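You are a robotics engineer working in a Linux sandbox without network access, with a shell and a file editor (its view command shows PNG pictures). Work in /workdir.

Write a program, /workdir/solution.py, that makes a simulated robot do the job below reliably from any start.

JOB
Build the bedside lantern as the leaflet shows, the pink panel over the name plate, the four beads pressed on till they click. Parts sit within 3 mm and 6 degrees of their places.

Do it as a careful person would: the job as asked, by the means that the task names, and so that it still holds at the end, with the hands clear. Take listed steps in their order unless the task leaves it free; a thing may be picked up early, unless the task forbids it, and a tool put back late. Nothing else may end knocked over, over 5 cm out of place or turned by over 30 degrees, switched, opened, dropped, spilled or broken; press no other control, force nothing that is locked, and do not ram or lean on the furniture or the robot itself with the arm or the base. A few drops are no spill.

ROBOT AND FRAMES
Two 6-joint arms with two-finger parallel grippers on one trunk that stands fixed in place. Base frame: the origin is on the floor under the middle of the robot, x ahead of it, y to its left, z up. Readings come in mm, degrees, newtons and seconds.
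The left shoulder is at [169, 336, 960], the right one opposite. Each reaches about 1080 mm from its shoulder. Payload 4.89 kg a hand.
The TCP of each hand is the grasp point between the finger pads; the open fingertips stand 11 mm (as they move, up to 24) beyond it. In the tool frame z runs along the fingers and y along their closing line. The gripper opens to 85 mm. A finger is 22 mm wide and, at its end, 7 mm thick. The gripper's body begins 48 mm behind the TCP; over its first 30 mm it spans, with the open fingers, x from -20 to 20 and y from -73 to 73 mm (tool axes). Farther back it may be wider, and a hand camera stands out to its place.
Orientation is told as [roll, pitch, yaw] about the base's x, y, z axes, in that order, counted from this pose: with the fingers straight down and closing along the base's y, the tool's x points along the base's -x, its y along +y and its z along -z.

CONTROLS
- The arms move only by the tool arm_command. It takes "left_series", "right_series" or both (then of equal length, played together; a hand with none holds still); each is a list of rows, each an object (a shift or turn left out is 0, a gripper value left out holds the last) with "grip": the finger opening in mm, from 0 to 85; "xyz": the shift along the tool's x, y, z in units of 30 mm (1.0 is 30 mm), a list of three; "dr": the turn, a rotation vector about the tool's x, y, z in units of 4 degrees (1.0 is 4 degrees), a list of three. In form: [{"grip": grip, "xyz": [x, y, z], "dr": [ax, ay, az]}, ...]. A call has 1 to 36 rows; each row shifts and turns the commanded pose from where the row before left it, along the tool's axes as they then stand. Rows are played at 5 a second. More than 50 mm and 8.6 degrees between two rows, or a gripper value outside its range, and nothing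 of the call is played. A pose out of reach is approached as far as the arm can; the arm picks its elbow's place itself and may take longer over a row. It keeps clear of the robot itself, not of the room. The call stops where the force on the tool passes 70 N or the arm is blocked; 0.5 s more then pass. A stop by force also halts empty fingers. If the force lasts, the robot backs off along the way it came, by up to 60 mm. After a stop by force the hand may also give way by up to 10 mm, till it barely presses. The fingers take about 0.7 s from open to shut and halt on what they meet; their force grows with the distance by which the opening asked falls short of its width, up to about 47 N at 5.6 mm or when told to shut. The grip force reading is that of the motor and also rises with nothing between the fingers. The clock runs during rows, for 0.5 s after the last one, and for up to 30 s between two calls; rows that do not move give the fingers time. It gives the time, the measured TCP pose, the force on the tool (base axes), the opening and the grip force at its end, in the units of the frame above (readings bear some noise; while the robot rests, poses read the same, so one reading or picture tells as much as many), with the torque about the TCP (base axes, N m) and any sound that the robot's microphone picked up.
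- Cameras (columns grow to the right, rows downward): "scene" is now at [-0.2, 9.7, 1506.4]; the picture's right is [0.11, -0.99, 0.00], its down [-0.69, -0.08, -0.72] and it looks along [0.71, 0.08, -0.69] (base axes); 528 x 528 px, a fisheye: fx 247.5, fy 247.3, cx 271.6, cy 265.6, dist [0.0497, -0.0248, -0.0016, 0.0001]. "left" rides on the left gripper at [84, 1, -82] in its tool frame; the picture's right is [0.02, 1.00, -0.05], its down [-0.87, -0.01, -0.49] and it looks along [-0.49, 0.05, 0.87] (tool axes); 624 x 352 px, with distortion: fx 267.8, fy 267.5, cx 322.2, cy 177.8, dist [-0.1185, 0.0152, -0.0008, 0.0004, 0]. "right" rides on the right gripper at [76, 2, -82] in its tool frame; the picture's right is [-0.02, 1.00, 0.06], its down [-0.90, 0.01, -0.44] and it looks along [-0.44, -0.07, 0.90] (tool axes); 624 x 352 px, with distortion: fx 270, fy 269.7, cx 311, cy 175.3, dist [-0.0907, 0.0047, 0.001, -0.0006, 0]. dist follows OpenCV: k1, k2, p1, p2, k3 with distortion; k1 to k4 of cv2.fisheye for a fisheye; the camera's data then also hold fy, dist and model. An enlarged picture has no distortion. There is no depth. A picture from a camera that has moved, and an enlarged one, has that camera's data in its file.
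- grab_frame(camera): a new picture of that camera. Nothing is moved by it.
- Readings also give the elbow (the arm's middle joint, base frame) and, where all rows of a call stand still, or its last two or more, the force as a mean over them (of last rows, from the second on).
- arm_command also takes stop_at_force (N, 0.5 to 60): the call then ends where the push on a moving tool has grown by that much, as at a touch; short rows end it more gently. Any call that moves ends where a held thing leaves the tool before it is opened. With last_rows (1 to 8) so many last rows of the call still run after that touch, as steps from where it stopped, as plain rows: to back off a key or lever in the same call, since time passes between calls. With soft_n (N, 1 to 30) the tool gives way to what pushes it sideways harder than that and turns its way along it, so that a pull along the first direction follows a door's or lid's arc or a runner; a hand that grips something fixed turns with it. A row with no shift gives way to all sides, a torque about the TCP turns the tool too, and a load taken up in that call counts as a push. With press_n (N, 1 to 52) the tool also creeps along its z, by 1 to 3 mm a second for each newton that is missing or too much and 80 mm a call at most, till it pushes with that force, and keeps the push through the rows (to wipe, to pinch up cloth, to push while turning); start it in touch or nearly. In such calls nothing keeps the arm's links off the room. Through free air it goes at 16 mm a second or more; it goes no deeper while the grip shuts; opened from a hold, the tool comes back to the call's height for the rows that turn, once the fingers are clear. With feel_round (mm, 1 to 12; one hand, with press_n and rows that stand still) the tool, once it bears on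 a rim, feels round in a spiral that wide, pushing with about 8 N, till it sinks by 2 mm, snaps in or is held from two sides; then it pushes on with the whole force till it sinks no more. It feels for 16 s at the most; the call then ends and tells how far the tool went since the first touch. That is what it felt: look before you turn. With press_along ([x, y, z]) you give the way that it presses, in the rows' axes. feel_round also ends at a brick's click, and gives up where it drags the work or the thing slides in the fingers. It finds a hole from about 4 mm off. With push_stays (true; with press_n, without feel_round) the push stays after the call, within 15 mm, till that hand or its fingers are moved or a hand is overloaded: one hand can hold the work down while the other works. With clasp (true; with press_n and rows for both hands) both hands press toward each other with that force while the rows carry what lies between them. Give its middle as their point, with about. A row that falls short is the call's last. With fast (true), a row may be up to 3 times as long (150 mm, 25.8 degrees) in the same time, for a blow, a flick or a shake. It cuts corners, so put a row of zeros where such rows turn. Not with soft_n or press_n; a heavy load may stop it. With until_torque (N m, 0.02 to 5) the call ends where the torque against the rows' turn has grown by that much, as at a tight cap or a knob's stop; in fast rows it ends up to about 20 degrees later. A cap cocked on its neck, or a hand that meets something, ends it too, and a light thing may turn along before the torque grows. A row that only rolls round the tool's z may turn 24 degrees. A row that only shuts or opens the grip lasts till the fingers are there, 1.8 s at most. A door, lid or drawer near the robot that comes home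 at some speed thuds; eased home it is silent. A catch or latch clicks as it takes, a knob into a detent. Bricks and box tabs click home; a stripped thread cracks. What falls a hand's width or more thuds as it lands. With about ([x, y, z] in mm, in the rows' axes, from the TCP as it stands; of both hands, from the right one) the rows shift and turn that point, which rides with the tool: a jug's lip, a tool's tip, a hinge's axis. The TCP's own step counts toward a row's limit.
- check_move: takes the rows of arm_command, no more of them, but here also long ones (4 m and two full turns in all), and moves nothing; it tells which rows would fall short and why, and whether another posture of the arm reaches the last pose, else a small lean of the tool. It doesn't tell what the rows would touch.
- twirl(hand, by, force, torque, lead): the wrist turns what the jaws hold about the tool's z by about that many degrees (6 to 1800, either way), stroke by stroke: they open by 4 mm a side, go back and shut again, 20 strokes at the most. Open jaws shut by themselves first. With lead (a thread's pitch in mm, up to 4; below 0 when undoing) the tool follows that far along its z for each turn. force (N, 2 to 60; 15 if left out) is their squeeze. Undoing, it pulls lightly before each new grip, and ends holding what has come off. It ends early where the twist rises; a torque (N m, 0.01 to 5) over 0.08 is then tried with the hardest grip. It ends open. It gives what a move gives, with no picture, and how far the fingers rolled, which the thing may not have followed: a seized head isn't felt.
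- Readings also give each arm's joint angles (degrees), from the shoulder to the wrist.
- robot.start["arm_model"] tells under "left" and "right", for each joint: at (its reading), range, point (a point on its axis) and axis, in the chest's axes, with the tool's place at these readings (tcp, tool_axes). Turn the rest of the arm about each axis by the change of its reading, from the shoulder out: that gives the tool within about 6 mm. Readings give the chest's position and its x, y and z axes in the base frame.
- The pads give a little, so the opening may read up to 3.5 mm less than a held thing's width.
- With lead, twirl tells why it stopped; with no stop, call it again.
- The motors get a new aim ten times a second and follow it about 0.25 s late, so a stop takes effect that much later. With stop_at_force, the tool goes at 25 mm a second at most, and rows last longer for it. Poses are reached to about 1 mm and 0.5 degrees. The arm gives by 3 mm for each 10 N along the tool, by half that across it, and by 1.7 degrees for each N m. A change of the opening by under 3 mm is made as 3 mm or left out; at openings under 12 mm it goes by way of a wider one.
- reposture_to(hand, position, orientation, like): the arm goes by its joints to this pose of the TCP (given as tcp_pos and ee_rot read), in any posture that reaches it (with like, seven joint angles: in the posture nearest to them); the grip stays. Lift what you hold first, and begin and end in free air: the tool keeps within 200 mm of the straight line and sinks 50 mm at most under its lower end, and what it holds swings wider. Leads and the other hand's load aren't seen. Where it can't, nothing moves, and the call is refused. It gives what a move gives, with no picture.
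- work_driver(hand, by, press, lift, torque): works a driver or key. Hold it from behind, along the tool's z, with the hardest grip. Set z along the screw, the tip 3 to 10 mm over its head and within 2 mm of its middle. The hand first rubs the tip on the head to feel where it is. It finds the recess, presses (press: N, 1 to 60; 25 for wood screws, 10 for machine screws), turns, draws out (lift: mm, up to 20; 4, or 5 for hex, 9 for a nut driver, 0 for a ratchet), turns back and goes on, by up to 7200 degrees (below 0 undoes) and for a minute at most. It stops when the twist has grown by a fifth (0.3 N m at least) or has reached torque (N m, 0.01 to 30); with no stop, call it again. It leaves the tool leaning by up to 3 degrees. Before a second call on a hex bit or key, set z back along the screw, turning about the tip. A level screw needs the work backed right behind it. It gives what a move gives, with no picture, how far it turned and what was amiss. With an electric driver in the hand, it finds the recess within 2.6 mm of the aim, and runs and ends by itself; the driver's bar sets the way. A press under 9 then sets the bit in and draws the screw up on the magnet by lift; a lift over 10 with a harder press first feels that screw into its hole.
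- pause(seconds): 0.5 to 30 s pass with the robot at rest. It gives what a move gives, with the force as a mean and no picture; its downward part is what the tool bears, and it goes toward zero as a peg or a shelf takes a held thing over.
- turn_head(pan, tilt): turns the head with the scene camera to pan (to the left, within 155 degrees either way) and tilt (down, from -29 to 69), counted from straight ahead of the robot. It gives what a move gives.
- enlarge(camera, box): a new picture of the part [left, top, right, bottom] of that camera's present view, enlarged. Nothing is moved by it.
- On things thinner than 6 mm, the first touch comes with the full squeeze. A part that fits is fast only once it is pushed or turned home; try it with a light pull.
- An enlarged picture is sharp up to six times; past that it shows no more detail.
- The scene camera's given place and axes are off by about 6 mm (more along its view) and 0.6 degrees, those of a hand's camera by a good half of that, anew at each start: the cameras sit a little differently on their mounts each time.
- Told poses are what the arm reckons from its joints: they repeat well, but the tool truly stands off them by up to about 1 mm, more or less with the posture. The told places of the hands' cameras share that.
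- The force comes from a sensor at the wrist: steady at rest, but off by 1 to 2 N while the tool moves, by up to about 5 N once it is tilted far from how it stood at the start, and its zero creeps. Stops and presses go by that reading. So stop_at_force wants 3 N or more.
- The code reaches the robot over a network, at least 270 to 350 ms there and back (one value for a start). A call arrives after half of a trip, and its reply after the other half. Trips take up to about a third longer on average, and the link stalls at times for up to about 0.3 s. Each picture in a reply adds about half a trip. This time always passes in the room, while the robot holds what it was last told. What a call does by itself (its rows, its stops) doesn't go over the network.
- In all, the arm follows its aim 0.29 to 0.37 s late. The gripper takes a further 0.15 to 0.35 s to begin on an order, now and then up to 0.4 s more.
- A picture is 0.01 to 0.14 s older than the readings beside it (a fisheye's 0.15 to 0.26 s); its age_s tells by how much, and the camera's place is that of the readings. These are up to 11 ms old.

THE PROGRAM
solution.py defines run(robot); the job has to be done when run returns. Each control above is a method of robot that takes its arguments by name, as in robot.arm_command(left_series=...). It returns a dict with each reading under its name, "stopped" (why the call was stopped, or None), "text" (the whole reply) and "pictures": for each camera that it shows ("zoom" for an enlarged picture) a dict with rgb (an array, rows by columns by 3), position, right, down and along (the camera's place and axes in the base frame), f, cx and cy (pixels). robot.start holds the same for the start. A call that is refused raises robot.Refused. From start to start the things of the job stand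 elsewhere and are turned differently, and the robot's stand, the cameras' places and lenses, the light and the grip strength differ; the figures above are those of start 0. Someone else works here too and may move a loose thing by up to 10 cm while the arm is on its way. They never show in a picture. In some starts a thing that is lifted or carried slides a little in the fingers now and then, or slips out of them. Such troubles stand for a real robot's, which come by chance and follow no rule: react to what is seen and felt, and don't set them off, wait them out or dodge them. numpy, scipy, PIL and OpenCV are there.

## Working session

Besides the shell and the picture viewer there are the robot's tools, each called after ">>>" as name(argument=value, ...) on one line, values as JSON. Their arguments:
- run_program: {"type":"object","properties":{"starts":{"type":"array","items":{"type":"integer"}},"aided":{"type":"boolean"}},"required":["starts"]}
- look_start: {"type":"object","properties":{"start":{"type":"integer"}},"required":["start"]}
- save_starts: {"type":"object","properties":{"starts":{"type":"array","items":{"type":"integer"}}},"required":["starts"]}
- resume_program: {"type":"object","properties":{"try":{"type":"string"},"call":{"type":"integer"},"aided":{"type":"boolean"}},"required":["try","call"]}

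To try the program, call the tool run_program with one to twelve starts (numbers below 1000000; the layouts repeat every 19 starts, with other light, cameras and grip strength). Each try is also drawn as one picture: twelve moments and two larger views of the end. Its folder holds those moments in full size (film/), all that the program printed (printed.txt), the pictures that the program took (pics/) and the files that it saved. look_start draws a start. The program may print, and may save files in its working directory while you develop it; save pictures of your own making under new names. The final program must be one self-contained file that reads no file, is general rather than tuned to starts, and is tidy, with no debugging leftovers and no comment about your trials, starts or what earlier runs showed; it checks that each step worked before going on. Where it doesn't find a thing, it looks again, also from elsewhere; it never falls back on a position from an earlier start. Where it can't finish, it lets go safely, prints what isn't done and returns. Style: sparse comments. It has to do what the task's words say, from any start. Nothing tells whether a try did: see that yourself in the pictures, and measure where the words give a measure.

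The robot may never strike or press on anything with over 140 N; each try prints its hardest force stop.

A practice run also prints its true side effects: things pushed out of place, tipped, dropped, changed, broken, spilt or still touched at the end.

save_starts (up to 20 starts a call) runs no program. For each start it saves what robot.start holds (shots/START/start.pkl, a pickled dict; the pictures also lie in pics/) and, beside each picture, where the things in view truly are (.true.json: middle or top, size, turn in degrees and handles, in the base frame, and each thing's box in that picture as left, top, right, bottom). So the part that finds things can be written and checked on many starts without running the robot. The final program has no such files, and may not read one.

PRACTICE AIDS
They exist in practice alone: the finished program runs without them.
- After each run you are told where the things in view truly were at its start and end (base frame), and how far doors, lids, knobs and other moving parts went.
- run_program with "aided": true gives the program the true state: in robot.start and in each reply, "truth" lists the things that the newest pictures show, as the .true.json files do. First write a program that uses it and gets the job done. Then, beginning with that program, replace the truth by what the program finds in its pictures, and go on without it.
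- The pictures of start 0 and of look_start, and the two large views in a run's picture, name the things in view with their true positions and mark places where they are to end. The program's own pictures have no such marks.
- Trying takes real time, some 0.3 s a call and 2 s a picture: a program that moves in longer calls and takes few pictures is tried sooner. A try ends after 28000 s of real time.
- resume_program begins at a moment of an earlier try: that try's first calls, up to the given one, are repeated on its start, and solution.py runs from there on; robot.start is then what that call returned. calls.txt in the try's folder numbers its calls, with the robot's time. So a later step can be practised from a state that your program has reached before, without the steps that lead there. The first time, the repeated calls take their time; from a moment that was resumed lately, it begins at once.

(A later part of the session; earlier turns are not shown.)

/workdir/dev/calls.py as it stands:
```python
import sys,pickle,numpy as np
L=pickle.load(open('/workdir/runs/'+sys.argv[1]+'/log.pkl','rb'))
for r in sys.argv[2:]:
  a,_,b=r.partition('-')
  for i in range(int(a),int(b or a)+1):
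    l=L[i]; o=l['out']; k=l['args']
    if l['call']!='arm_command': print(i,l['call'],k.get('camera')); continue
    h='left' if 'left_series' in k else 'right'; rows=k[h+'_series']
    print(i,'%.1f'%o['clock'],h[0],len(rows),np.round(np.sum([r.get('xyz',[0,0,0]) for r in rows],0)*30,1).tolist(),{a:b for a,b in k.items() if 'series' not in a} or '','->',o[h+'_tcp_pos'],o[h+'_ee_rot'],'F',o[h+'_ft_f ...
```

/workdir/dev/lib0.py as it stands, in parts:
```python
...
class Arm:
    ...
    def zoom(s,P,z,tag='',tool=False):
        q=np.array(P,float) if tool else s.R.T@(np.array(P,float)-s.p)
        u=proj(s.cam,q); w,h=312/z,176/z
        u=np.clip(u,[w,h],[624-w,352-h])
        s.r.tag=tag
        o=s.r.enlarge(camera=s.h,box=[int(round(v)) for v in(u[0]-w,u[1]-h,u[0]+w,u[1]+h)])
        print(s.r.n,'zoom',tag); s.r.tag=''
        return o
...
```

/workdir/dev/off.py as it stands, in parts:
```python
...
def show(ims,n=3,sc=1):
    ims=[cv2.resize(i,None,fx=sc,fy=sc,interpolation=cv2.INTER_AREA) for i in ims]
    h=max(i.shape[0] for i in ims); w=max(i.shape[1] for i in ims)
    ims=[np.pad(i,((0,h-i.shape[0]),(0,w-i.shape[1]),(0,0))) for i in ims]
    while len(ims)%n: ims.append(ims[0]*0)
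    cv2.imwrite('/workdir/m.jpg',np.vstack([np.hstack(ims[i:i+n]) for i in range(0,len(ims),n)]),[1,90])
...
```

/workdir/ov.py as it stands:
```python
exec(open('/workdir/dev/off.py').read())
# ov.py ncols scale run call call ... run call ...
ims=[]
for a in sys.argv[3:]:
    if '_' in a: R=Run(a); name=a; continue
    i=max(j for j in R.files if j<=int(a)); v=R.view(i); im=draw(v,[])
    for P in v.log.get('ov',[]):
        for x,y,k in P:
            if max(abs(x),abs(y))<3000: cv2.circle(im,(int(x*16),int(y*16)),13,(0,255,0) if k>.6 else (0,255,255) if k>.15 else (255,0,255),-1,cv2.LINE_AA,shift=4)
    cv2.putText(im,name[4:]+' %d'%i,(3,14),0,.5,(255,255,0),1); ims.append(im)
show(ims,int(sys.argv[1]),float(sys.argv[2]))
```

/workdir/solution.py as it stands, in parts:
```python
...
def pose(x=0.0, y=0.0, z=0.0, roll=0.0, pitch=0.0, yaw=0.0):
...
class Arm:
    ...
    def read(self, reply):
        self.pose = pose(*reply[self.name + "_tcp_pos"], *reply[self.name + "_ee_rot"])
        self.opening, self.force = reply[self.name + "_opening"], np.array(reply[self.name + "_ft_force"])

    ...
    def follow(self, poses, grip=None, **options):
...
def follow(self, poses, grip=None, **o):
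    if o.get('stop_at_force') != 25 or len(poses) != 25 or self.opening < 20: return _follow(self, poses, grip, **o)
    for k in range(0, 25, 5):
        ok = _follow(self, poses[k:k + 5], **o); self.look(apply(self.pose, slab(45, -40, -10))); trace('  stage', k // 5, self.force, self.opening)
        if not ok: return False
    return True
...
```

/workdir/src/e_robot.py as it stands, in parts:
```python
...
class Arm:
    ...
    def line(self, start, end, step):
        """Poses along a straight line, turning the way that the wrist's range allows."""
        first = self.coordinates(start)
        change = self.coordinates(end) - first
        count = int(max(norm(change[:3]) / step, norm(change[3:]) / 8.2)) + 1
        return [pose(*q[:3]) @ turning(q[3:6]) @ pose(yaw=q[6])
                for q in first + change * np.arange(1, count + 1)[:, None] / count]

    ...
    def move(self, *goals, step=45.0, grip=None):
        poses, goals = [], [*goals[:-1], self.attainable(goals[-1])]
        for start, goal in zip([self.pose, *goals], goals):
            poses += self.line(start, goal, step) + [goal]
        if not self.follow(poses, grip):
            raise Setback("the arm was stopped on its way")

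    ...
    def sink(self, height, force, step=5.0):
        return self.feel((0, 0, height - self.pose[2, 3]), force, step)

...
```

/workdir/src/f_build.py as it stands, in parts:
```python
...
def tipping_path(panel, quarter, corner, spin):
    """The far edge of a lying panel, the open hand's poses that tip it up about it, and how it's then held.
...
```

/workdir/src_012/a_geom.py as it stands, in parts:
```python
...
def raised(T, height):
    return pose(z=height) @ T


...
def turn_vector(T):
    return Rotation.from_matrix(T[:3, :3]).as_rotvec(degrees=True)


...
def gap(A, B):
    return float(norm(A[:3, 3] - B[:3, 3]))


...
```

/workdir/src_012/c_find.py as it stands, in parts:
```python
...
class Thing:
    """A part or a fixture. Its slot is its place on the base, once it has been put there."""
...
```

>>> run_program(starts=[77,88,80,96,99,101,107,109], aided=true)

```text
start 77: the program ran to its end; ended at 812 s after 318 calls; force stops 0; side effects: none; picture: runs/013_start77/film.png
truly, at the start (base frame, mm): lantern base middle [646.0, 92.0, 751.0], turned 146.0 degrees; battery candle middle [588.0, 239.0, 771.0], turned 36.0 degrees; corner post middle [694.0, 416.0, 816.0], turned 95.0 degrees; corner post middle [699.0, 365.0, 816.0], turned -88.0 degrees; corner post middle [703.0, 313.0, 816.0], turned 95.0 degrees; corner post middle [708.0, 261.0, 816.0], turned -174.0 degrees; yellow lantern panel middle [712.0, -232.0, 796.0], turned -84.0 degrees; pink lantern panel middle [702.0, -126.0, 796.0], turned -84.0 degrees; green lantern panel middle [750.0, -122.0, 796.0], turned -84.0 degrees; blue lantern panel middle [760.0, -227.0, 796.0], turned -84.0 degrees; lantern roof middle [599.0, -198.0, 754.0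], turned 90.0 degrees; roof bead middle [539.0, 391.0, 747.0], turned -31.0 degrees; roof bead middle [652.0, 320.0, 747.0], turned -118.0 degrees; roof bead middle [518.0, 253.0, 747.0], turned -147.0 degrees; lantern post tray middle [616.0, 331.0, 746.0], turned -85.0 degrees; lantern panel tray middle [652.0, -184.0, 746.0], turned -84.0 degrees
truly, at the end (base frame, mm): lantern base middle [646.0, 92.0, 751.0], turned 146.0 degrees; battery candle middle [646.0, 92.0, 795.0], turned 17.0 degrees; corner post middle [579.0, 79.0, 819.0], turned -124.0 degrees; corner post middle [659.0, 25.0, 819.0], turned 146.0 degrees; corner post middle [713.0, 105.0, 819.0], turned 146.0 degrees; corner post middle [633.0, 158.0, 819.0], turned -124.0 degrees; yellow lantern panel middle [886.0, -335.0, 735.0], turned 62.0 degrees; pink lantern panel middle [668.0, -133.0, 796.0], turned -61.0 degrees; green lantern panel middle [620.0, 52.0, 818.0], turned -34.0 degrees; blue lantern panel middle [686.0, 65.0, 818.0], turned 56.0 degrees; lantern roof middle [597.0, -240.0, 754.0], turned 113.0 degrees; roof bead middle [539.0, 390.0, 747.0], turned -31.0 degrees; roof bead middle [651.0, 320.0, 747.0], turned -118.0 degrees; roof bead middle [518.0, 253.0, 747.0], turned -147.0 degrees; pink pyjama shorts middle [706.0, -496.0, 767.0], its own corners (two of the hem, then the upper outer ends) [[699.0, -542.0, 735.0], [827.0, -525.0, 735.0], [820.0, -421.0, 739.0], [670.0, -405.0, 736.0]], the middle of its top edge [780.0, -471.0, 735.0], 18% lying open; lantern panel tray middle [640.0, -209.0, 746.0], turned -61.0 degrees





































































































































































































































































































































































































































































































































































































































































































































































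
























































































































































































































































































































































































































































































































































































































































































































































































































































































































































































































































































































































































































































































































































































































































































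163 SLIPPED green [ 609.8   42.  1001.4]; 176 TIP UP -3 right cost 90 39; 186 SETBACK green it can't be tipped up; 242 SLIPPED blue [ 735.7 -132.7 1028.8]; 300 SLIPPED yellow [ 662.7  -86.4 1026.8]; 313 DRAG [-112.62   54.24    0.  ] right cost 2 15; CRASH AttributeError("'NoneType' object has no attribute 'clicks'") cpu 82

start 88: the program ran to its end; ended at 518 s after 226 calls; force stops 0; side effects: none; picture: runs/013_start88/film.png
truly, at the start (base frame, mm): lantern base middle [681.0, 8.0, 749.0], turned -24.0 degrees; battery candle middle [536.0, -277.0, 769.0], turned -58.0 degrees; corner post middle [732.0, -209.0, 814.0], turned 82.0 degrees; corner post middle [725.0, -260.0, 814.0], turned 82.0 degrees; corner post middle [718.0, -312.0, 814.0], turned 82.0 degrees; corner post middle [711.0, -364.0, 814.0], turned 82.0 degrees; yellow lantern panel middle [794.0, 310.0, 794.0], turned -96.0 degrees; pink lantern panel middle [735.0, 210.0, 794.0], turned -96.0 degrees; blue lantern panel middle [747.0, 315.0, 794.0], turned -96.0 degrees; green lantern panel middle [783.0, 204.0, 794.0], turned -96.0 degrees; lantern roof middle [634.0, 263.0, 752.0], turned 74.0 degrees; roof bead middle [681.0, -178.0, 745.0], turned 151.0 degrees; roof bead middle [645.0, -342.0, 745.0], turned -66.0 degrees; roof bead middle [538.0, -340.0, 745.0], turned 139.0 degrees; roof bead middle [583.0, -215.0, 745.0], turned 103.0 degrees; lantern post tray middle [637.0, -275.0, 744.0], turned -98.0 degrees
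truly, at the end (base frame, mm): lantern base middle [721.0, -36.0, 749.0], turned -25.0 degrees; battery candle middle [722.0, -36.0, 793.0], turned -38.0 degrees; corner post middle [745.0, -100.0, 817.0], turned 65.0 degrees; corner post middle [657.0, -60.0, 817.0], turned -115.0 degrees; corner post middle [698.0, 28.0, 817.0], turned 66.0 degrees; corner post middle [785.0, -13.0, 817.0], turned 155.0 degrees; yellow lantern panel middle [805.0, 310.0, 794.0], turned -96.0 degrees; pink lantern panel middle [746.0, 208.0, 794.0], turned -96.0 degrees; blue lantern panel middle [844.0, 84.0, 733.0], turned 95.0 degrees; green lantern panel middle [794.0, 203.0, 794.0], turned -96.0 degrees; lantern roof middle [647.0, 260.0, 752.0], turned 75.0 degrees; roof bead middle [681.0, -178.0, 745.0], turned 151.0 degrees; roof bead middle [645.0, -342.0, 745.0], turned -66.0 degrees; roof bead middle [538.0, -340.0, 745.0], turned 139.0 degrees; roof bead middle [583.0, -215.0, 745.0], turned 103.0 degrees; lantern leaflet middle [1005.0, 59.0, 864.0], turned -83.0 degrees





























































































































































































































































































































































































































































































































































































































































































































































































































































































































































































































































































































































































































































































































































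

























































































































































































































































































































































































































































































































































































































































































































































































































































































































































































44 SETBACK the base wasn't felt; 195 SLIPPED blue [ 744.8  124.6 1026.6]; 215 SETBACK blue the fingers met something; 222 DRAG [  8.9 -39.    0. ] left cost 0 0; CRASH AttributeError("'NoneType' object has no attribute 'clicks'") cpu 61

start 80: the program ran to its end; ended at 974 s after 404 calls; force stops 0; side effects: none; picture: runs/013_start80/film.png
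truly, at the start (base frame, mm): lantern base middle [728.0, -44.0, 751.0], turned -109.0 degrees; battery candle middle [583.0, -212.0, 770.0], turned 85.0 degrees; corner post middle [725.0, -241.0, 815.0], turned 83.0 degrees; corner post middle [718.0, -291.0, 815.0], turned 83.0 degrees; corner post middle [711.0, -342.0, 815.0], turned -94.0 degrees; corner post middle [705.0, -392.0, 815.0], turned 83.0 degrees; yellow lantern panel middle [780.0, 157.0, 795.0], turned -95.0 degrees; pink lantern panel middle [743.0, 265.0, 795.0], turned -95.0 degrees; green lantern panel middle [733.0, 162.0, 795.0], turned -95.0 degrees; blue lantern panel middle [790.0, 261.0, 795.0], turned -95.0 degrees; lantern roof middle [644.0, 231.0, 754.0], turned 95.0 degrees; roof bead middle [653.0, -268.0, 747.0], turned 153.0 degrees; roof bead middle [581.0, -306.0, 747.0], turned 73.0 degrees; roof bead middle [677.0, -329.0, 747.0], turned 27.0 degrees; lantern panel tray middle [684.0, 218.0, 746.0], turned -95.0 degrees; lantern post tray middle [632.0, -306.0, 746.0], turned -97.0 degrees
truly, at the end (base frame, mm): lantern base middle [728.0, -44.0, 751.0], turned -108.0 degrees; battery candle middle [728.0, -44.0, 794.0], turned 82.0 degrees; corner post middle [669.0, -74.0, 818.0], turned -18.0 degrees; corner post middle [699.0, 16.0, 818.0], turned 71.0 degrees; corner post middle [788.0, -14.0, 818.0], turned -18.0 degrees; corner post middle [758.0, -104.0, 818.0], turned 161.0 degrees; yellow lantern panel middle [713.0, -89.0, 817.0], turned -18.0 degrees; pink lantern panel middle [594.0, 68.0, 782.0], turned -95.0 degrees; green lantern panel middle [774.0, -59.0, 817.0], turned 72.0 degrees; blue lantern panel middle [602.0, 66.0, 782.0], turned -94.0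 degrees; lantern roof middle [664.0, 229.0, 754.0], turned 96.0 degrees; roof bead middle [653.0, -269.0, 747.0], turned 153.0 degrees; roof bead middle [581.0, -307.0, 747.0], turned 72.0 degrees; roof bead middle [512.0, -360.0, 747.0], turned -112.0 degrees; roof bead middle [676.0, -329.0, 747.0], turned 26.0 degrees




































































































































































































































































































































































































































































































































































































































































































































































































































































































































































































































































































































































































































































































































































































































































































































































































































































































































































































































































































































































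163 SLIPPED green [783.7 -61.6 998. ]; 222 SLIPPED blue [ 778.9  223.7 1025.9]; 262 SETBACK blue it can't be turned the right way up; 262 SET DOWN blue [600.   -18.89 764.23] [-0.    0.7   0.71]; 282 SETBACK blue the fingers met something; 296 SETBACK blue the fingers met something; 310 SETBACK blue the fingers met something; 310 GAVE UP blue: the fingers met something; 312 SETBACK yellow it isn't where it was seen; 321 SLIPPED yellow [ 710.2 -101.   997.7]; 366 SETBACK pink it isn't where it was seen; 372 SETBACK pink it isn't where it was seen; 376 SETBACK pink it isn't where it was seen; 38 cpu 86

start 96: the program ran to its end; ended at 778 s after 296 calls; force stops 0; side effects: none; picture: runs/013_start96/film.png
truly, at the start (base frame, mm): lantern base middle [646.0, 92.0, 751.0], turned 146.0 degrees; battery candle middle [588.0, 239.0, 772.0], turned 36.0 degrees; corner post middle [697.0, 419.0, 819.0], turned 95.0 degrees; corner post middle [701.0, 366.0, 819.0], turned -88.0 degrees; corner post middle [706.0, 312.0, 819.0], turned 95.0 degrees; corner post middle [711.0, 259.0, 819.0], turned -174.0 degrees; yellow lantern panel middle [705.0, -127.0, 796.0], turned -66.0 degrees; pink lantern panel middle [733.0, -235.0, 798.0], turned -69.0 degrees; green lantern panel middle [780.0, -218.0, 798.0], turned -69.0 degrees; blue lantern panel middle [742.0, -115.0, 798.0], turned -69.0 degrees; lantern roof middle [610.0, -232.0, 754.0], turned 105.0 degrees; roof bead middle [539.0, 391.0, 747.0], turned -31.0 degrees; roof bead middle [652.0, 320.0, 747.0], turned -118.0 degrees; roof bead middle [518.0, 253.0, 747.0], turned -147.0 degrees; roof bead middle [489.0, 402.0, 747.0], turned -168.0 degrees; lantern panel tray middle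 [661.0, -204.0, 746.0], turned -69.0 degrees
truly, at the end (base frame, mm): lantern base middle [646.0, 92.0, 751.0], turned 146.0 degrees; battery candle middle [647.0, 92.0, 797.0], turned 107.0 degrees; corner post middle [577.0, 79.0, 822.0], turned -124.0 degrees; corner post middle [659.0, 23.0, 822.0], turned 146.0 degrees; corner post middle [714.0, 105.0, 822.0], turned 146.0 degrees; corner post middle [633.0, 161.0, 822.0], turned -124.0 degrees; yellow lantern panel middle [705.0, -127.0, 796.0], turned -66.0 degrees; pink lantern panel middle [733.0, -235.0, 798.0], turned -70.0 degrees; green lantern panel middle [476.0, -5.0, 735.0], turned -35.0 degrees; blue lantern panel middle [741.0, -115.0, 798.0], turned -70.0 degrees; lantern roof middle [610.0, -232.0, 754.0], turned 105.0 degrees; roof bead middle [539.0, 391.0, 747.0], turned -31.0 degrees; roof bead middle [652.0, 320.0, 747.0], turned -118.0 degrees; roof bead middle [518.0, 253.0, 747.0], turned -147.0 degrees; roof bead middle [490.0, 402.0, 747.0], turned -168.0 degrees; lantern panel tray middle [661.0, -204.0, 746.0], turned -70.0 degrees







































































































































































































































































































































































































































































































































































































































































































































































































































































































































































































































































































































































































































































































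

































































































































































































































































































































































































































































































































































































































































































































































159 SLIPPED green [ 609.1   39.9 1009.3]; 172 TIP UP -1 right cost 73 24; 180 SETBACK green it can't be tipped up; 188 TIP UP 3 left cost 110 51; 207 SETBACK green the grip missed; 217 TIP UP -1 right cost 131 24; 225 SETBACK green it can't be tipped up; 233 TIP UP 3 left cost 173 51; 252 SETBACK green the grip missed; 262 TIP UP -1 right cost 191 24; 282 SETBACK green the grip missed; 292 DRAG [-85.   0.   0.] right cost 0 0; CRASH AttributeError("'NoneType' object has no attribute 'clicks'") cpu 144

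start 99: the program ran to its end; ended at 972 s after 394 calls; force stops 0; side effects: none; picture: runs/013_start99/film.png
truly, at the start (base frame, mm): lantern base middle [728.0, -44.0, 751.0], turned -109.0 degrees; battery candle middle [583.0, -212.0, 770.0], turned 85.0 degrees; corner post middle [725.0, -241.0, 815.0], turned 83.0 degrees; corner post middle [718.0, -291.0, 815.0], turned 83.0 degrees; corner post middle [711.0, -342.0, 815.0], turned -94.0 degrees; corner post middle [705.0, -392.0, 815.0], turned 83.0 degrees; yellow lantern panel middle [780.0, 157.0, 795.0], turned -95.0 degrees; pink lantern panel middle [743.0, 265.0, 795.0], turned -95.0 degrees; green lantern panel middle [733.0, 162.0, 795.0], turned -95.0 degrees; blue lantern panel middle [790.0, 261.0, 795.0], turned -95.0 degrees; lantern roof middle [644.0, 231.0, 754.0], turned 95.0 degrees; roof bead middle [653.0, -268.0, 747.0], turned 153.0 degrees; roof bead middle [581.0, -306.0, 747.0], turned 73.0 degrees; roof bead middle [513.0, -360.0, 747.0], turned -112.0 degrees; roof bead middle [677.0, -329.0, 747.0], turned 27.0 degrees; lantern post tray middle [632.0, -306.0, 746.0], turned -97.0 degrees
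truly, at the end (base frame, mm): lantern base middle [727.0, -47.0, 751.0], turned -109.0 degrees; battery candle middle [727.0, -47.0, 794.0], turned 97.0 degrees; corner post middle [667.0, -77.0, 818.0], turned -19.0 degrees; corner post middle [698.0, 12.0, 818.0], turned 71.0 degrees; corner post middle [787.0, -18.0, 818.0], turned -18.0 degrees; corner post middle [757.0, -107.0, 818.0], turned 162.0 degrees; yellow lantern panel middle [711.0, -92.0, 817.0], turned -19.0 degrees; pink lantern panel middle [683.0, -32.0, 817.0], turned 71.0 degrees; green lantern panel middle [771.0, -62.0, 817.0], turned 71.0 degrees; blue lantern panel middle [743.0, -3.0, 817.0], turned -19.0 degrees; lantern roof middle [644.0, 232.0, 754.0], turned 96.0 degrees; roof bead middle [652.0, -268.0, 747.0], turned 153.0 degrees; roof bead middle [581.0, -306.0, 747.0], turned 73.0 degrees; roof bead middle [512.0, -360.0, 747.0], turned -112.0 degrees; roof bead middle [676.0, -329.0, 747.0], turned 27.0 degrees



































































































































































































































































































































































































































































































































































































































































































































































































































































































































































































































































































































































































































































































































































































































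










































































































































































































































































































































































































































































































































































































































































































































































































































































































































































164 SLIPPED green [ 784.   -61.9 1027.1]; 237 SLIPPED blue [747.    8.4 997.7]; 293 SLIPPED yellow [ 706.5 -103.   998.8]; 341 SLIPPED pink [ 705.4  118.6 1027.5]; 394 END [] cpu 84

start 101: the program ran to its end; ended at 562 s after 233 calls; force stops 0; side effects: none; picture: runs/013_start101/film.png
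truly, at the start (base frame, mm): lantern base middle [590.0, -45.0, 765.0], turned 153.0 degrees; battery candle middle [671.0, 246.0, 785.0], turned 163.0 degrees; corner post middle [734.0, 296.0, 830.0], turned 73.0 degrees; corner post middle [719.0, 246.0, 830.0], turned 73.0 degrees; corner post middle [704.0, 196.0, 830.0], turned 73.0 degrees; corner post middle [688.0, 146.0, 830.0], turned 73.0 degrees; yellow lantern panel middle [650.0, -383.0, 810.0], turned -118.0 degrees; pink lantern panel middle [701.0, -289.0, 810.0], turned -118.0 degrees; blue lantern panel middle [608.0, -360.0, 810.0], turned -118.0 degrees; green lantern panel middle [659.0, -267.0, 810.0], turned -118.0 degrees; lantern roof middle [545.0, -237.0, 768.0], turned 63.0 degrees; roof bead middle [617.0, 150.0, 761.0], turned 59.0 degrees; roof bead middle [520.0, 183.0, 761.0], turned 96.0 degrees; roof bead middle [643.0, 202.0, 761.0], turned -53.0 degrees; roof bead middle [555.0, 329.0, 761.0], turned -170.0 degrees; lantern panel tray middle [584.0, -287.0, 760.0], turned -118.0 degrees
truly, at the end (base frame, mm): lantern base middle [590.0, -45.0, 765.0], turned 153.0 degrees; battery candle middle [590.0, -45.0, 809.0], turned -179.0 degrees; corner post middle [611.0, -110.0, 833.0], turned 62.0 degrees; corner post middle [525.0, -65.0, 833.0], turned -117.0 degrees; corner post middle [655.0, -24.0, 833.0], turned -27.0 degrees; corner post middle [570.0, 20.0, 833.0], turned 153.0 degrees; yellow lantern panel middle [635.0, -378.0, 810.0], turned -124.0 degrees; pink lantern panel middle [695.0, -292.0, 810.0], turned -124.0 degrees; blue lantern panel middle [569.0, -87.0, 832.0], turned -27.0 degrees; green lantern panel middle [586.0, 242.0, 753.0], turned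 -1.0 degrees; lantern roof middle [543.0, -224.0, 768.0], turned 57.0 degrees; roof bead middle [617.0, 150.0, 761.0], turned 59.0 degrees; roof bead middle [520.0, 183.0, 761.0], turned 96.0 degrees; roof bead middle [644.0, 202.0, 761.0], turned -53.0 degrees; roof bead middle [555.0, 329.0, 761.0], turned -170.0 degrees; pink pyjama shorts middle [566.0, -575.0, 781.0], its own corners (two of the hem, then the upper outer ends) [[551.0, -619.0, 749.0], [681.0, -623.0, 749.0], [690.0, -519.0, 753.0], [545.0, -479.0, 750.0]], the middle of its top edge [643.0, -562.0, 749.0], 18% lying open







































































































































































































































































































































































































































































































































































































































































































































































































































































































































































































































































































































































































































































































































































































































































































































































































































































































































































































































































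
























































































































































































































































































































































162 SLIPPED blue [ 588.7 -264.9 1041. ]; 206 SLIPPED green [ 646.6  -72.9 1015.5]; 226 STOPPED es, grip):
           ~~~~~~~~~~~^^^^^^^^^^^^^
  File "solution.py", line 2044, in follow
    if o.get; 226 SET DOWN green [571.02 295.49 793.3 ] [ 0.16 -0.98 -0.11]; 232 END ['green panel not fitted', 'yellow panel not fitted', 'pink panel not fitted'] cpu 55

start 107: the program ran to its end; ended at 1195 s after 452 calls; force stops 0; side effects: ln yellow on the floor; picture: runs/013_start107/film.png
truly, at the start (base frame, mm): lantern base middle [681.0, 8.0, 749.0], turned -24.0 degrees; battery candle middle [536.0, -277.0, 769.0], turned -58.0 degrees; corner post middle [732.0, -209.0, 814.0], turned 82.0 degrees; corner post middle [725.0, -260.0, 814.0], turned 82.0 degrees; corner post middle [718.0, -312.0, 814.0], turned 82.0 degrees; corner post middle [711.0, -364.0, 814.0], turned 82.0 degrees; yellow lantern panel middle [795.0, 310.0, 794.0], turned -96.0 degrees; pink lantern panel middle [735.0, 210.0, 794.0], turned -96.0 degrees; blue lantern panel middle [747.0, 315.0, 794.0], turned -96.0 degrees; green lantern panel middle [783.0, 204.0, 794.0], turned -96.0 degrees; lantern roof middle [634.0, 263.0, 752.0], turned 74.0 degrees; roof bead middle [681.0, -178.0, 745.0], turned 151.0 degrees; roof bead middle [645.0, -342.0, 745.0], turned -66.0 degrees; roof bead middle [538.0, -340.0, 745.0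], turned 139.0 degrees; roof bead middle [583.0, -215.0, 745.0], turned 103.0 degrees; lantern post tray middle [637.0, -275.0, 744.0], turned -98.0 degrees
truly, at the end (base frame, mm): lantern base middle [679.0, 19.0, 749.0], turned -35.0 degrees; battery candle middle [679.0, 19.0, 793.0], turned -49.0 degrees; corner post middle [690.0, -48.0, 817.0], turned 55.0 degrees; corner post middle [612.0, 8.0, 817.0], turned 145.0 degrees; corner post middle [667.0, 86.0, 817.0], turned 55.0 degrees; corner post middle [746.0, 31.0, 817.0], turned 55.0 degrees; yellow lantern panel middle [372.0, -86.0, -7.0], turned 57.0 degrees; pink lantern panel middle [809.0, -97.0, 735.0], turned -116.0 degrees; blue lantern panel middle [707.0, 59.0, 816.0], turned 144.0 degrees; green lantern panel middle [827.0, -17.0, 733.0], turned 5.0 degrees; lantern roof middle [749.0, 324.0, 752.0], turned 40.0 degrees; roof bead middle [680.0, -177.0, 745.0], turned 151.0 degrees; roof bead middle [582.0, -215.0, 745.0], turned 103.0 degrees; lantern post tray middle [635.0, -274.0, 744.0], turned -98.0 degrees; lantern leaflet middle [1032.0, 59.0, 864.0], turned -89.0 degrees; lantern panel tray middle [757.0, 248.0, 744.0], turned -140.0 degrees
























































































































































































































































































































































































































































































































































































































































































































































































































































































































































































































































































































































































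










































































































































































































































































































































































































































































































































































































































































































































































157 SLIPPED blue [ 705.6   63.8 1026. ]; 203 SLIPPED green [ 703.1  118.4 1025.5]; 237 RETRY green 50.1; 240 LANTERN LOST; 248 SETBACK green the lantern can't be found; 248 SET DOWN green [821.96 -80.4  733.58] [-0.03  0.01  1.  ]; 277 LANTERN LOST; 285 SETBACK green the lantern can't be found; 285 SET DOWN green [820.06 -80.42 732.14] [-0.    0.01  1.  ]; 291 GAVE UP green: the lantern can't be found; 293 SETBACK yellow it isn't where it was seen; 311 SETBACK yellow the fingers met something; 325 SETBACK yellow the fingers met something; 339 SETBACK yellow the fingers met something; 375 SLIPP cpu 144

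start 109: the program ran to its end; ended at 1264 s after 494 calls; force stops 0; side effects: ln yellow on the floor; picture: runs/013_start109/film.png
truly, at the start (base frame, mm): lantern base middle [657.0, 89.0, 762.0], turned 115.0 degrees; battery candle middle [584.0, 264.0, 780.0], turned 147.0 degrees; corner post middle [730.0, 394.0, 822.0], turned 93.0 degrees; corner post middle [732.0, 346.0, 822.0], turned 93.0 degrees; corner post middle [735.0, 298.0, 822.0], turned 93.0 degrees; corner post middle [738.0, 250.0, 822.0], turned 93.0 degrees; yellow lantern panel middle [723.0, -145.0, 804.0], turned -75.0 degrees; pink lantern panel middle [765.0, -134.0, 804.0], turned -75.0 degrees; blue lantern panel middle [791.0, -229.0, 804.0], turned -75.0 degrees; green lantern panel middle [747.0, -240.0, 804.0], turned -75.0 degrees; lantern roof middle [638.0, -235.0, 765.0], turned 17.0 degrees; roof bead middle [562.0, 375.0, 758.0], turned 103.0 degrees; roof bead middle [594.0, 409.0, 758.0], turned -13.0 degrees; roof bead middle [650.0, 370.0, 758.0], turned -152.0 degrees; roof bead middle [622.0, 280.0, 758.0], turned 137.0 degrees; lantern panel tray middle [685.0, -206.0, 757.0], turned -75.0 degrees
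truly, at the end (base frame, mm): lantern base middle [584.0, 79.0, 762.0], turned 114.0 degrees; battery candle middle [585.0, 79.0, 803.0], turned 127.0 degrees; corner post middle [526.0, 101.0, 825.0], turned -156.0 degrees; corner post middle [562.0, 20.0, 825.0], turned -66.0 degrees; corner post middle [643.0, 56.0, 825.0], turned 114.0 degrees; corner post middle [607.0, 137.0, 825.0], turned 116.0 degrees; yellow lantern panel middle [290.0, 111.0, 7.0], turned 79.0 degrees; pink lantern panel middle [625.0, 96.0, 824.0], turned -66.0 degrees; blue lantern panel middle [544.0, 60.0, 824.0], turned -66.0 degrees; green lantern panel middle [603.0, 38.0, 824.0], turned 24.0 degrees; lantern roof middle [635.0, -225.0, 765.0], turned 16.0 degrees; roof bead middle [562.0, 375.0, 758.0], turned 103.0 degrees; roof bead middle [594.0, 409.0, 758.0], turned -13.0 degrees; roof bead middle [650.0, 370.0, 758.0], turned -152.0 degrees; roof bead middle [622.0, 280.0, 758.0], turned 137.0 degrees










































































































































































































































































































































































































































































































































































































































































































































































































































































































































































































































































































































































































































































































































































































































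




















































































































































































































































































































































































































































































































































































































































































































53 SETBACK the base isn't where it was seen; 110 SETBACK post it isn't where it was seen; 202 SLIPPED blue [ 681.  -110.8 1013.3]; 246 SLIPPED green [ 732.9 -221.  1012.7]; 308 SLIPPED yellow [560.1 131.3 994. ]; 366 SETBACK yellow it can't be found; 423 SETBACK yellow it can't be found; 423 GAVE UP yellow: it can't be found; 432 SLIPPED pink [ 751.  -116.7 1013. ]; 445 TIP UP -2 right cost 107 35; 494 END [] cpu 130
```

```bash
cd /workdir && cat > ev.sh <<'E'
#!/bin/bash
# ev.sh run from to
grep -E '^[0-9]+ [0-9]+s ([A-Z][A-Z]|  met|  opening|  stage|  placed|fetch|  fallen|  seen|  face)' /workdir/runs/$1/printed.txt | awk -v a=${2:-150} -v b=${3:-9999} '$1>=a && $1<=b' | grep -v "${4:-XXX}" | sed -E 's/array//g; s/([0-9]\.[0-9])[0-9]/\1/g; s/  */ /g; s/^([0-9]*) [0-9]*s/\1/; s/\[ /[/g; s/ \]/]/g; s/(fallen [a-z]* \[[0-9.]*)[^]]*\]/\1]/; s/[()]//g' | cut -c1-${W:-130}
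E
chmod +x ev.sh; ./ev.sh 013_start96 159 300; python3 dev/calls.py 013_start96 173-180 190-195 | cut -c1-170
```

```text
159 SLIPPED green [609.1 39.9 1009.3]
166 fallen green [0.9] [569.0, -13.8, 735.2], [-0.5, -0.8, 0.] | err [0.0 1.1 0.2] tilt 90
172 fallen green [0.9] [568.8, -14.5, 735.5], [-0.5, -0.8, -0.0] | err [-0.1 0.4 0.5] tilt 90
172 TIP UP -1 right cost 73 24
178 met False [-13.4 9.0 2.9] [2.4 -0.7 3.6]
180 SETBACK green it can't be tipped up
188 fallen green [0.9] [560.9, -8.9, 735.3], [0.5, 0.8, 0.0] | err [-0.0 0.0 0.3] tilt 90
188 TIP UP 3 left cost 110 51
193 met True [9.8 -7.2 3.0] [-0.8 -1.1 2.9]
195 stage 0 [-3.9 1. 6.3] 36.7
197 stage 1 [-0.8 -0.8 -0.1] 36.0
199 stage 2 [-2. 5.5 2.9] 35.5
201 stage 3 [-0.9 -0.4 -1.] 36.0
203 stage 4 [-1.1 -0.3 -0.6] 36.0
204 opening 0.0
207 SETBACK green the grip missed
217 fallen green [0.9] [565.3, -11.3, 735.5], [-0.5, -0.8, 0.] | err [-0.6 -0.3 0.5] tilt 90
217 TIP UP -1 right cost 131 24
223 met False [-13.0 10.4 3.0] [2.4 0.4 4.]
225 SETBACK green it can't be tipped up
233 fallen green [0.9] [559.3, -6.6, 735.4], [0.5, 0.8, 0.0] | err [-0.6 0.3 0.4] tilt 90
233 TIP UP 3 left cost 173 51
238 met True [9.0 -7.1 2.9] [-0.1 -0.9 2.6]
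240 stage 0 [-3.4 0.6 5.6] 36.7
242 stage 1 [-1. -1. -0.3] 36.0
244 stage 2 [-3.2 6. 3.] 35.5
246 stage 3 [-1.4 -0.6 -0.9] 36.0
248 stage 4 [-1.2 -0.8 -0.6] 36.0
249 opening 0.0
252 SETBACK green the grip missed
262 fallen green [0.9] [563.1, -9.8, 735.6], [-0.5, -0.8, -0.] | err [0.1 0.1 0.6] tilt 90
262 TIP UP -1 right cost 191 24
268 met True [-13.2 8.6 4.0] [0.6 0.8 0.2]
270 stage 0 [0.6 0.5 0.3] 36.0
272 stage 1 [0.1 0.4 -0.8] 36.0
274 stage 2 [0.9 -0.1 0.8] 36.0
276 stage 3 [0.7 0.4 -0.1] 36.0
278 stage 4 [1.2 0.7 0.7] 36.0
279 opening 0.0
282 SETBACK green the grip missed
292 fallen green [0.9] [558.1, -5.4, 735.2], [-0.5, -0.8, -0.0] | err [0.1 0.5 0.2] tilt 90
292 DRAG [-85. 0. 0.] right cost 0 0
173 396.7 r 17 [-379.5, -510.8, -70.0]  -> [399.6, -559.2, 1110.5] [0.1, 0.0, -29.8] F [0.0, 0.3, -0.6] op 84.7 
174 403.4 l 20 [279.0, -379.7, 378.3]  -> [517.8, 22.5, 790.7] [-24.0, -1.3, 55.4] F [-0.8, -1.3, 0.6] op 0.0 
175 407.0 l 17 [1.0, 18.3, 41.1] {'stop_at_force': 4} -> [517.6, 21.7, 757.1] [-24.0, -1.2, 55.4] F [-0.6, -1.5, 1.1] op 0.0 stopped in row 14 
176 413.9 r 20 [-282.2, 366.9, 331.8]  -> [591.7, -48.7, 789.7] [6.8, -2.3, 67.2] F [0.2, 0.1, -0.1] op 36.0 
177 418.3 r 20 [1.4, -4.3, 35.7] {'stop_at_force': 4} -> [591.6, -48.8, 759.6] [6.7, -2.3, 67.2] F [0.4, 0.3, 0.7] op 36.0 stopped in row 18 
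178 422.0 r 14 [-5.2, 23.7, 3.0] {'stop_at_force': 6} -> [572.8, -35.5, 762.0] [6.4, -2.4, 67.2] F [2.4, -0.7, 3.6] op 36.5 
179 424.3 r 7 [1.7, -5.6, -41.0]  -> [580.3, -41.8, 799.8] [6.8, -2.3, 67.2] F [-0.2, 0.7, -0.3] op 36.0 
180 426.4 l 6 [0.0, 5.1, -52.6]  -> [495.4, 35.2, 803.0] [-24.0, -1.3, 55.4] F [-0.8, -1.4, 0.2] op 0.0 
190 462.7 r 17 [24.6, -25.2, 28.1] {'stop_at_force': 4} -> [605.2, -57.0, 757.1] [41.9, -33.1, 29.7] F [1.6, 0.9, 0.9] op 0.0 stopped in row 14 
191 468.9 l 19 [240.6, -501.6, 341.2]  -> [521.4, 0.0, 787.7] [-6.6, -2.4, 43.3] F [-0.8, -0.5, 0.0] op 36.0 
192 473.1 l 19 [1.4, 3.9, 33.7] {'stop_at_force': 4} -> [521.4, -0.4, 759.1] [-6.6, -2.4, 43.3] F [-0.8, -0.4, 0.4] op 36.0 stopped in row 17 
193 476.1 l 14 [-4.9, -23.7, 3.0] {'stop_at_force': 6} -> [536.5, -10.6, 761.7] [-6.6, -2.4, 43.3] F [-0.8, -1.1, 2.9] op 36.0 stopped in row 11 
194 478.2 l 6 [-0.8, -3.9, 0.5] {'stop_at_force': 25} -> [538.1, -11.6, 761.2] [-6.3, -2.3, 43.8] F [-3.9, 1.0, 6.3] op 36.7 
195 enlarge left
```

```bash
cd /workdir && ./ev.sh 013_start77 163 242 fallen; ./ev.sh 013_start109 432 494 fallen;  python3 ov.py 4 0.6 013_start96 195 197 199 201 013_start109 452 454 456 458
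```

```text
163 SLIPPED green [609.8 42. 1001.4]
176 TIP UP -3 right cost 90 39
184 met False [11.5 14.2 -8.2] [0.1 -0.4 1.4]
186 SETBACK green it can't be tipped up
194 fetch green right cost 147 [752.3 -15.1 744.4] yaw -30 lean 37/-64
198 seen [752.1 -15.7 743.6] [88.2 17.4 0.] 0.9 | err [-0.2 0.1 0.6] tilt 90
205 face [1.8 -0.1 -6.0 -1.3] 0.9 | err [-0.3 1.1 0.0] tilt 22
205 fetch green left cost 0 [584.2 -14.9 989.8] yaw -90 lean 32/0
209 seen [585.0 -15.2 990.6] [0.2 22.0 -0.] 0.9 | err [0.2 0.8 0.8] tilt 22
218 face [0.6 -0.3 -1. -0.3] 0.9 | err [0.1 -0.7 0.7] tilt 35
231 placed [0. -0.0 0.] tilt 0.2 | err [-1.2 0.1 0.7] tilt 0
231 fetch blue right cost 19 [757.5 -227.2 740.2] yaw -84 lean 2/0
237 seen [762.5 -226.8 740.4] [-2.9 0.0 0.] 0.9 | err [-0.3 -0.0 0.6] tilt 3
242 SLIPPED blue [735.7 -132.7 1028.8]
432 SLIPPED pink [751. -116.7 1013.]
445 TIP UP -2 right cost 107 35
451 met True [-2.5 6.1 -2.9] [0.8 -0.8 0.4]
453 stage 0 [1.9 -5.4 -0.1] 36.5
455 stage 1 [2.1 -8.5 1.] 36.8
457 stage 2 [3. -8.7 3.4] 36.8
459 stage 3 [1.2 0.2 0.6] 36.0
461 stage 4 [1. -0.4 1.3] 36.0
468 face [-10.6 -0.1 2.3 -4.8] 0.8 | err [-0.2 0.7 0.1] tilt 28
468 fetch pink left cost 0 [524.1 -20.6 1016.2] yaw -90 lean 38/-10
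472 seen [524.3 -20.9 1016.2] [0.5 -28.4 -0.] 0.8 | err [-0.1 0.8 -0.0] tilt 28
481 face [2.0 0.0 -0.7 0.9] 0.9 | err [-0.5 -0.6 -0.3] tilt 35
493 placed [0. -0.0 0.] tilt 0.2 | err [-0.5 0.6 0.2] tilt 0
494 END []
```

View /workdir/m.jpg

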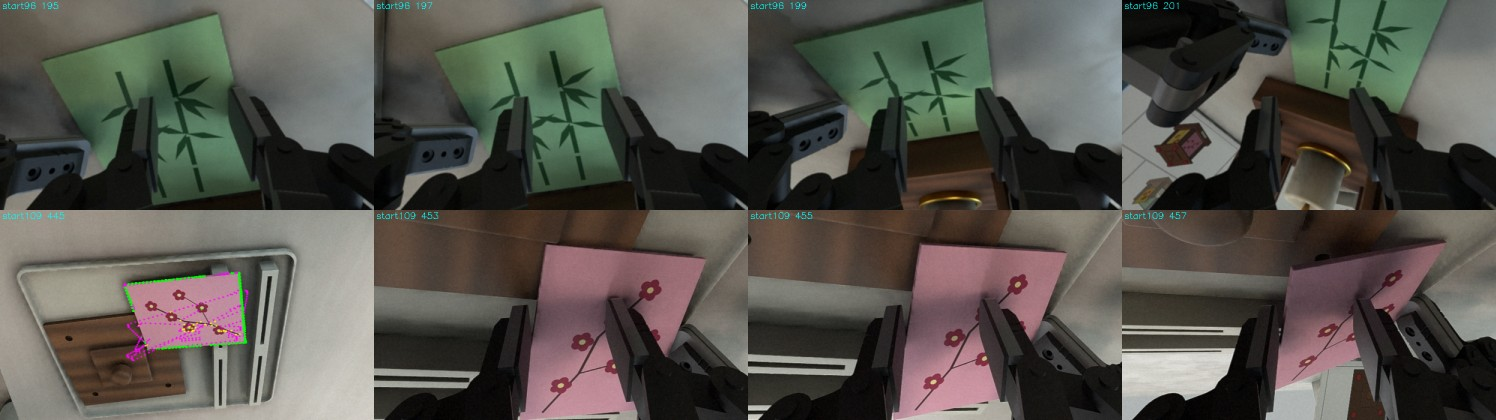

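```bash
cd /workdir && cat > dev/x_head.py <<'E'
np.set_printoptions(precision=1, suppress=True, linewidth=200, legacy='1.25')
def trace(*a, **k): pass
def mk(robot, name):
    a = Arm.__new__(Arm); a.robot, a.name = robot, name; a.side = 1 if name == 'left' else -1
    a.root = np.array([60.0, 420.0 * a.side, 960.0]); a.least_opening, a.clicks = None, 0; a.read(robot.start); return a
def snap(a, box=(160, 110, 470, 290)): a.robot.enlarge(camera=a.name, box=list(box))
E
cat > exp.sh <<'E'
#!/bin/bash
cd /workdir; cat src/[a-e]_*.py dev/x_head.py - > solution.py; python3 -m py_compile solution.py
E
chmod +x exp.sh; ./exp.sh <<'E'
def run(robot):
    a, h = mk(robot, 'right'), mk(robot, 'left')
    start = a.pose; way = np.array([-19, 14, 0]) / norm([19, 14])
    for k in range(3, 25, 1):
        a.follow([pose(*(way * k)) @ start]); r = robot.pause(seconds=0.5); h.read(r); a.read(r)
        d = (a.pose - start)[:3, 3]
        print(k, '%.1f %.1f' % (d @ way, d[2]), 'F %.1f %.1f' % (a.force @ way, a.force[2]), a.opening, 'helper %.1f %.1f z %.1f' % (h.force @ way, h.force[2], h.pose[2, 3]))
        if k % 3 == 0: snap(a)
E
```

```text
(no output)
```

>>> resume_program(try="013_start96", call=177)

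```text
start 96: the program ran to its end; ended at 479 s after 52 calls; force stops 0; side effects: ln green is still touched; picture: runs/014_start96/film.png
truly, at the start (base frame, mm): lantern base middle [646.0, 92.0, 751.0], turned 146.0 degrees; battery candle middle [588.0, 239.0, 772.0], turned 36.0 degrees; corner post middle [697.0, 419.0, 819.0], turned 95.0 degrees; corner post middle [701.0, 366.0, 819.0], turned -88.0 degrees; corner post middle [706.0, 312.0, 819.0], turned 95.0 degrees; corner post middle [711.0, 259.0, 819.0], turned -174.0 degrees; yellow lantern panel middle [705.0, -127.0, 796.0], turned -66.0 degrees; pink lantern panel middle [733.0, -235.0, 798.0], turned -69.0 degrees; green lantern panel middle [780.0, -218.0, 798.0], turned -69.0 degrees; blue lantern panel middle [742.0, -115.0, 798.0], turned -69.0 degrees; lantern roof middle [610.0, -232.0, 754.0], turned 105.0 degrees; roof bead middle [539.0, 391.0, 747.0], turned -31.0 degrees; roof bead middle [652.0, 320.0, 747.0], turned -118.0 degrees; roof bead middle [518.0, 253.0, 747.0], turned -147.0 degrees; roof bead middle [489.0, 402.0, 747.0], turned -168.0 degrees; lantern panel tray middle [661.0, -204.0, 746.0], turned -69.0 degrees
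truly, at the end (base frame, mm): lantern base middle [646.0, 92.0, 751.0], turned 146.0 degrees; battery candle middle [647.0, 92.0, 797.0], turned 107.0 degrees; corner post middle [577.0, 79.0, 822.0], turned -124.0 degrees; corner post middle [659.0, 23.0, 822.0], turned 146.0 degrees; corner post middle [714.0, 105.0, 822.0], turned 146.0 degrees; corner post middle [633.0, 161.0, 822.0], turned -124.0 degrees; yellow lantern panel middle [705.0, -127.0, 796.0], turned -66.0 degrees; pink lantern panel middle [733.0, -235.0, 798.0], turned -70.0 degrees; green lantern panel middle [558.0, -6.0, 735.0], turned -34.0 degrees; blue lantern panel middle [741.0, -115.0, 798.0], turned -70.0 degrees; lantern roof middle [610.0, -232.0, 754.0], turned 105.0 degrees; roof bead middle [539.0, 391.0, 747.0], turned -31.0 degrees; roof bead middle [652.0, 320.0, 747.0], turned -118.0 degrees; roof bead middle [518.0, 253.0, 747.0], turned -147.0 degrees; roof bead middle [490.0, 402.0, 747.0], turned -168.0 degrees; lantern panel tray middle [661.0, -204.0, 746.0], turned -70.0 degrees
3 3.5 0.0 F -0.5 0.0 36.0 helper -0.4 0.1 z 757.1
4 3.6 0.0 F -0.5 -0.1 36.0 helper -0.3 0.0 z 757.1
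5 5.0 0.2 F -0.6 -0.3 36.0 helper -0.1 0.0 z 757.1
6 5.5 0.3 F -0.3 -0.7 36.0 helper -0.4 0.0 z 757.1
7 6.9 -0.2 F -0.9 2.1 36.5 helper -0.3 0.1 z 757.2
8 8.1 -0.1 F -1.1 2.7 36.5 helper -0.3 -0.1 z 757.2
9 9.3 0.3 F -0.3 1.3 36.0 helper -0.2 0.1 z 757.2
10 9.8 0.4 F -1.0 2.3 36.0 helper -0.4 0.0 z 757.2
11 11.0 0.4 F -1.4 3.1 36.0 helper -0.3 0.2 z 757.2
12 12.4 -0.5 F -1.3 3.6 36.5 helper -0.2 0.1 z 757.2
13 13.2 -0.1 F -0.6 3.0 36.0 helper -0.2 0.0 z 757.2
14 13.8 -0.2 F -0.2 2.3 36.0 helper -0.1 0.0 z 757.2
15 14.7 0.6 F -0.8 3.9 36.0 helper -0.1 0.8 z 757.4
16 15.2 0.7 F -2.1 4.7 36.5 helper 0.1 0.8 z 757.4
17 16.7 1.0 F -1.8 6.8 36.5 helper 0.6 1.5 z 757.8
18 18.4 0.8 F -3.4 8.4 36.7 helper 0.6 2.0 z 758.0
19 18.5 0.9 F -3.2 10.5 36.7 helper 0.9 2.6 z 758.1
20 19.9 1.1 F -3.8 10.6 36.7 helper 1.5 3.4 z 758.6
21 20.0 0.8 F -4.4 14.1 37.2 helper 1.8 3.7 z 758.7
22 21.8 1.0 F -6.2 14.8 37.2 helper 1.9 4.3 z 758.9
23 22.8 0.9 F -6.6 17.3 37.7 helper 2.6 4.6 z 759.0
24 23.4 0.7 F -7.0 18.9 37.7 helper 2.9 5.2 z 759.2
```

```bash
cd /workdir && cat > pz.py <<'E'
exec(open('/workdir/dev/off.py').read())
fs=sorted(glob.glob('runs/'+sys.argv[1]+'/pics/*zoom.png')); a,b=(map(int,sys.argv[4:6]) if len(sys.argv)>4 else (0,99))
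show([cv2.imread(f) for f in fs[a:b]],int(sys.argv[2]),float(sys.argv[3]))
E
python3 pz.py 014_start96 3 0.7 2 8
```

```text
(no output)
```

View /workdir/m.jpg

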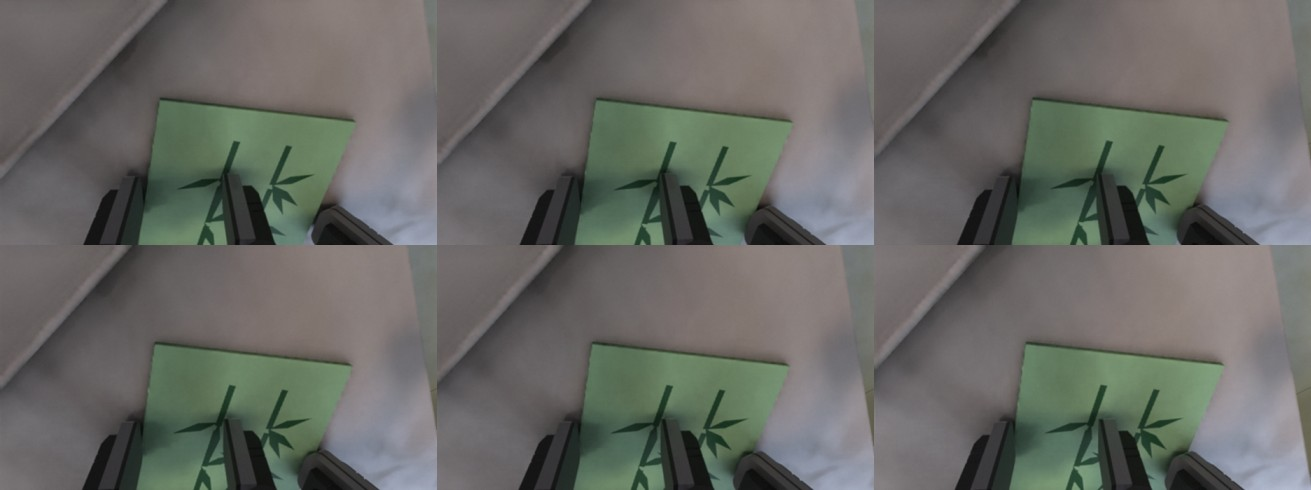

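```bash
cd /workdir && (sed -n '/^TIPPING_GAP/,/^class Builder/p' src/f_build.py | head -n -1; cat <<'E'
def truth(a):
    r = a.robot.enlarge(camera=a.name, box=[120, 130, 520, 352])
    return [t for t in r['truth'] if 'green' in t['name']][0]
def run(robot):
    a, h = mk(robot, 'right'), mk(robot, 'left')
    start = a.pose
    h.follow([raised(h.pose, -6)])
    for squeeze, down in ((3, 2), (5, 3), (2, 1), (7, 4)):
        t = truth(a); p = Thing('green', 1.066, pose(*t['centre'][:2], 735.5, yaw=t['yaw']) @ pose(roll=90) @ pose(z=-56.4 * 1.066))
        pivot, path, ih = min((tipping_path(p, q, c, s) for q in range(4) for c in (1, -1) for s in (0, 180)),
                              key=lambda o: gap(o[1][0], start) + 3 * norm(turn_vector(inv(o[1][0]) @ start)))
        way = (path[1] - path[0])[:3, 3] / 6
        a.move(raised(a.pose, 10), raised(path[0], 10)); a.sink(path[0][2, 3] - 5, 4, 2)
        low = a.pose
        free = (np.array([562.5, -9.3, 735.5]) - p.middle) @ way
        a.follow(a.line(raised(low, -down), pose(*way * (6 + free + squeeze)) @ raised(low, -down), 3))
        print('squeeze', squeeze, down, 'free %.1f' % free, 'F %.1f %.1f' % (a.force @ way, a.force[2]), 'dz %.1f' % (a.pose - low)[2, 3])
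        shift = pose(*way * (free + squeeze - 4)) @ pose(*(low - path[0])[:3, 3])
        a.pose = pose(*way * (6 + free + squeeze)) @ raised(low, -down)
        for i, j in ((7, 12), (12, 17), (17, 27)):
            a.follow([shift @ T for T in path[i:j]]); t = truth(a)
            print('  ', j, 'F %.1f %.1f' % (a.force @ way, a.force[2]), t['centre'], t['tilt'], t['yaw'])
            a.pose = shift @ path[j - 1]
        if t['centre'][2] > 745:
            a.follow([pose(*-way * k) @ shift @ T for k, T in enumerate(path[:6:-1])])
        a.move(pose(*-way * 25) @ raised(path[0], 25))
E
) | ./exp.sh
```

```text
(no output)
```

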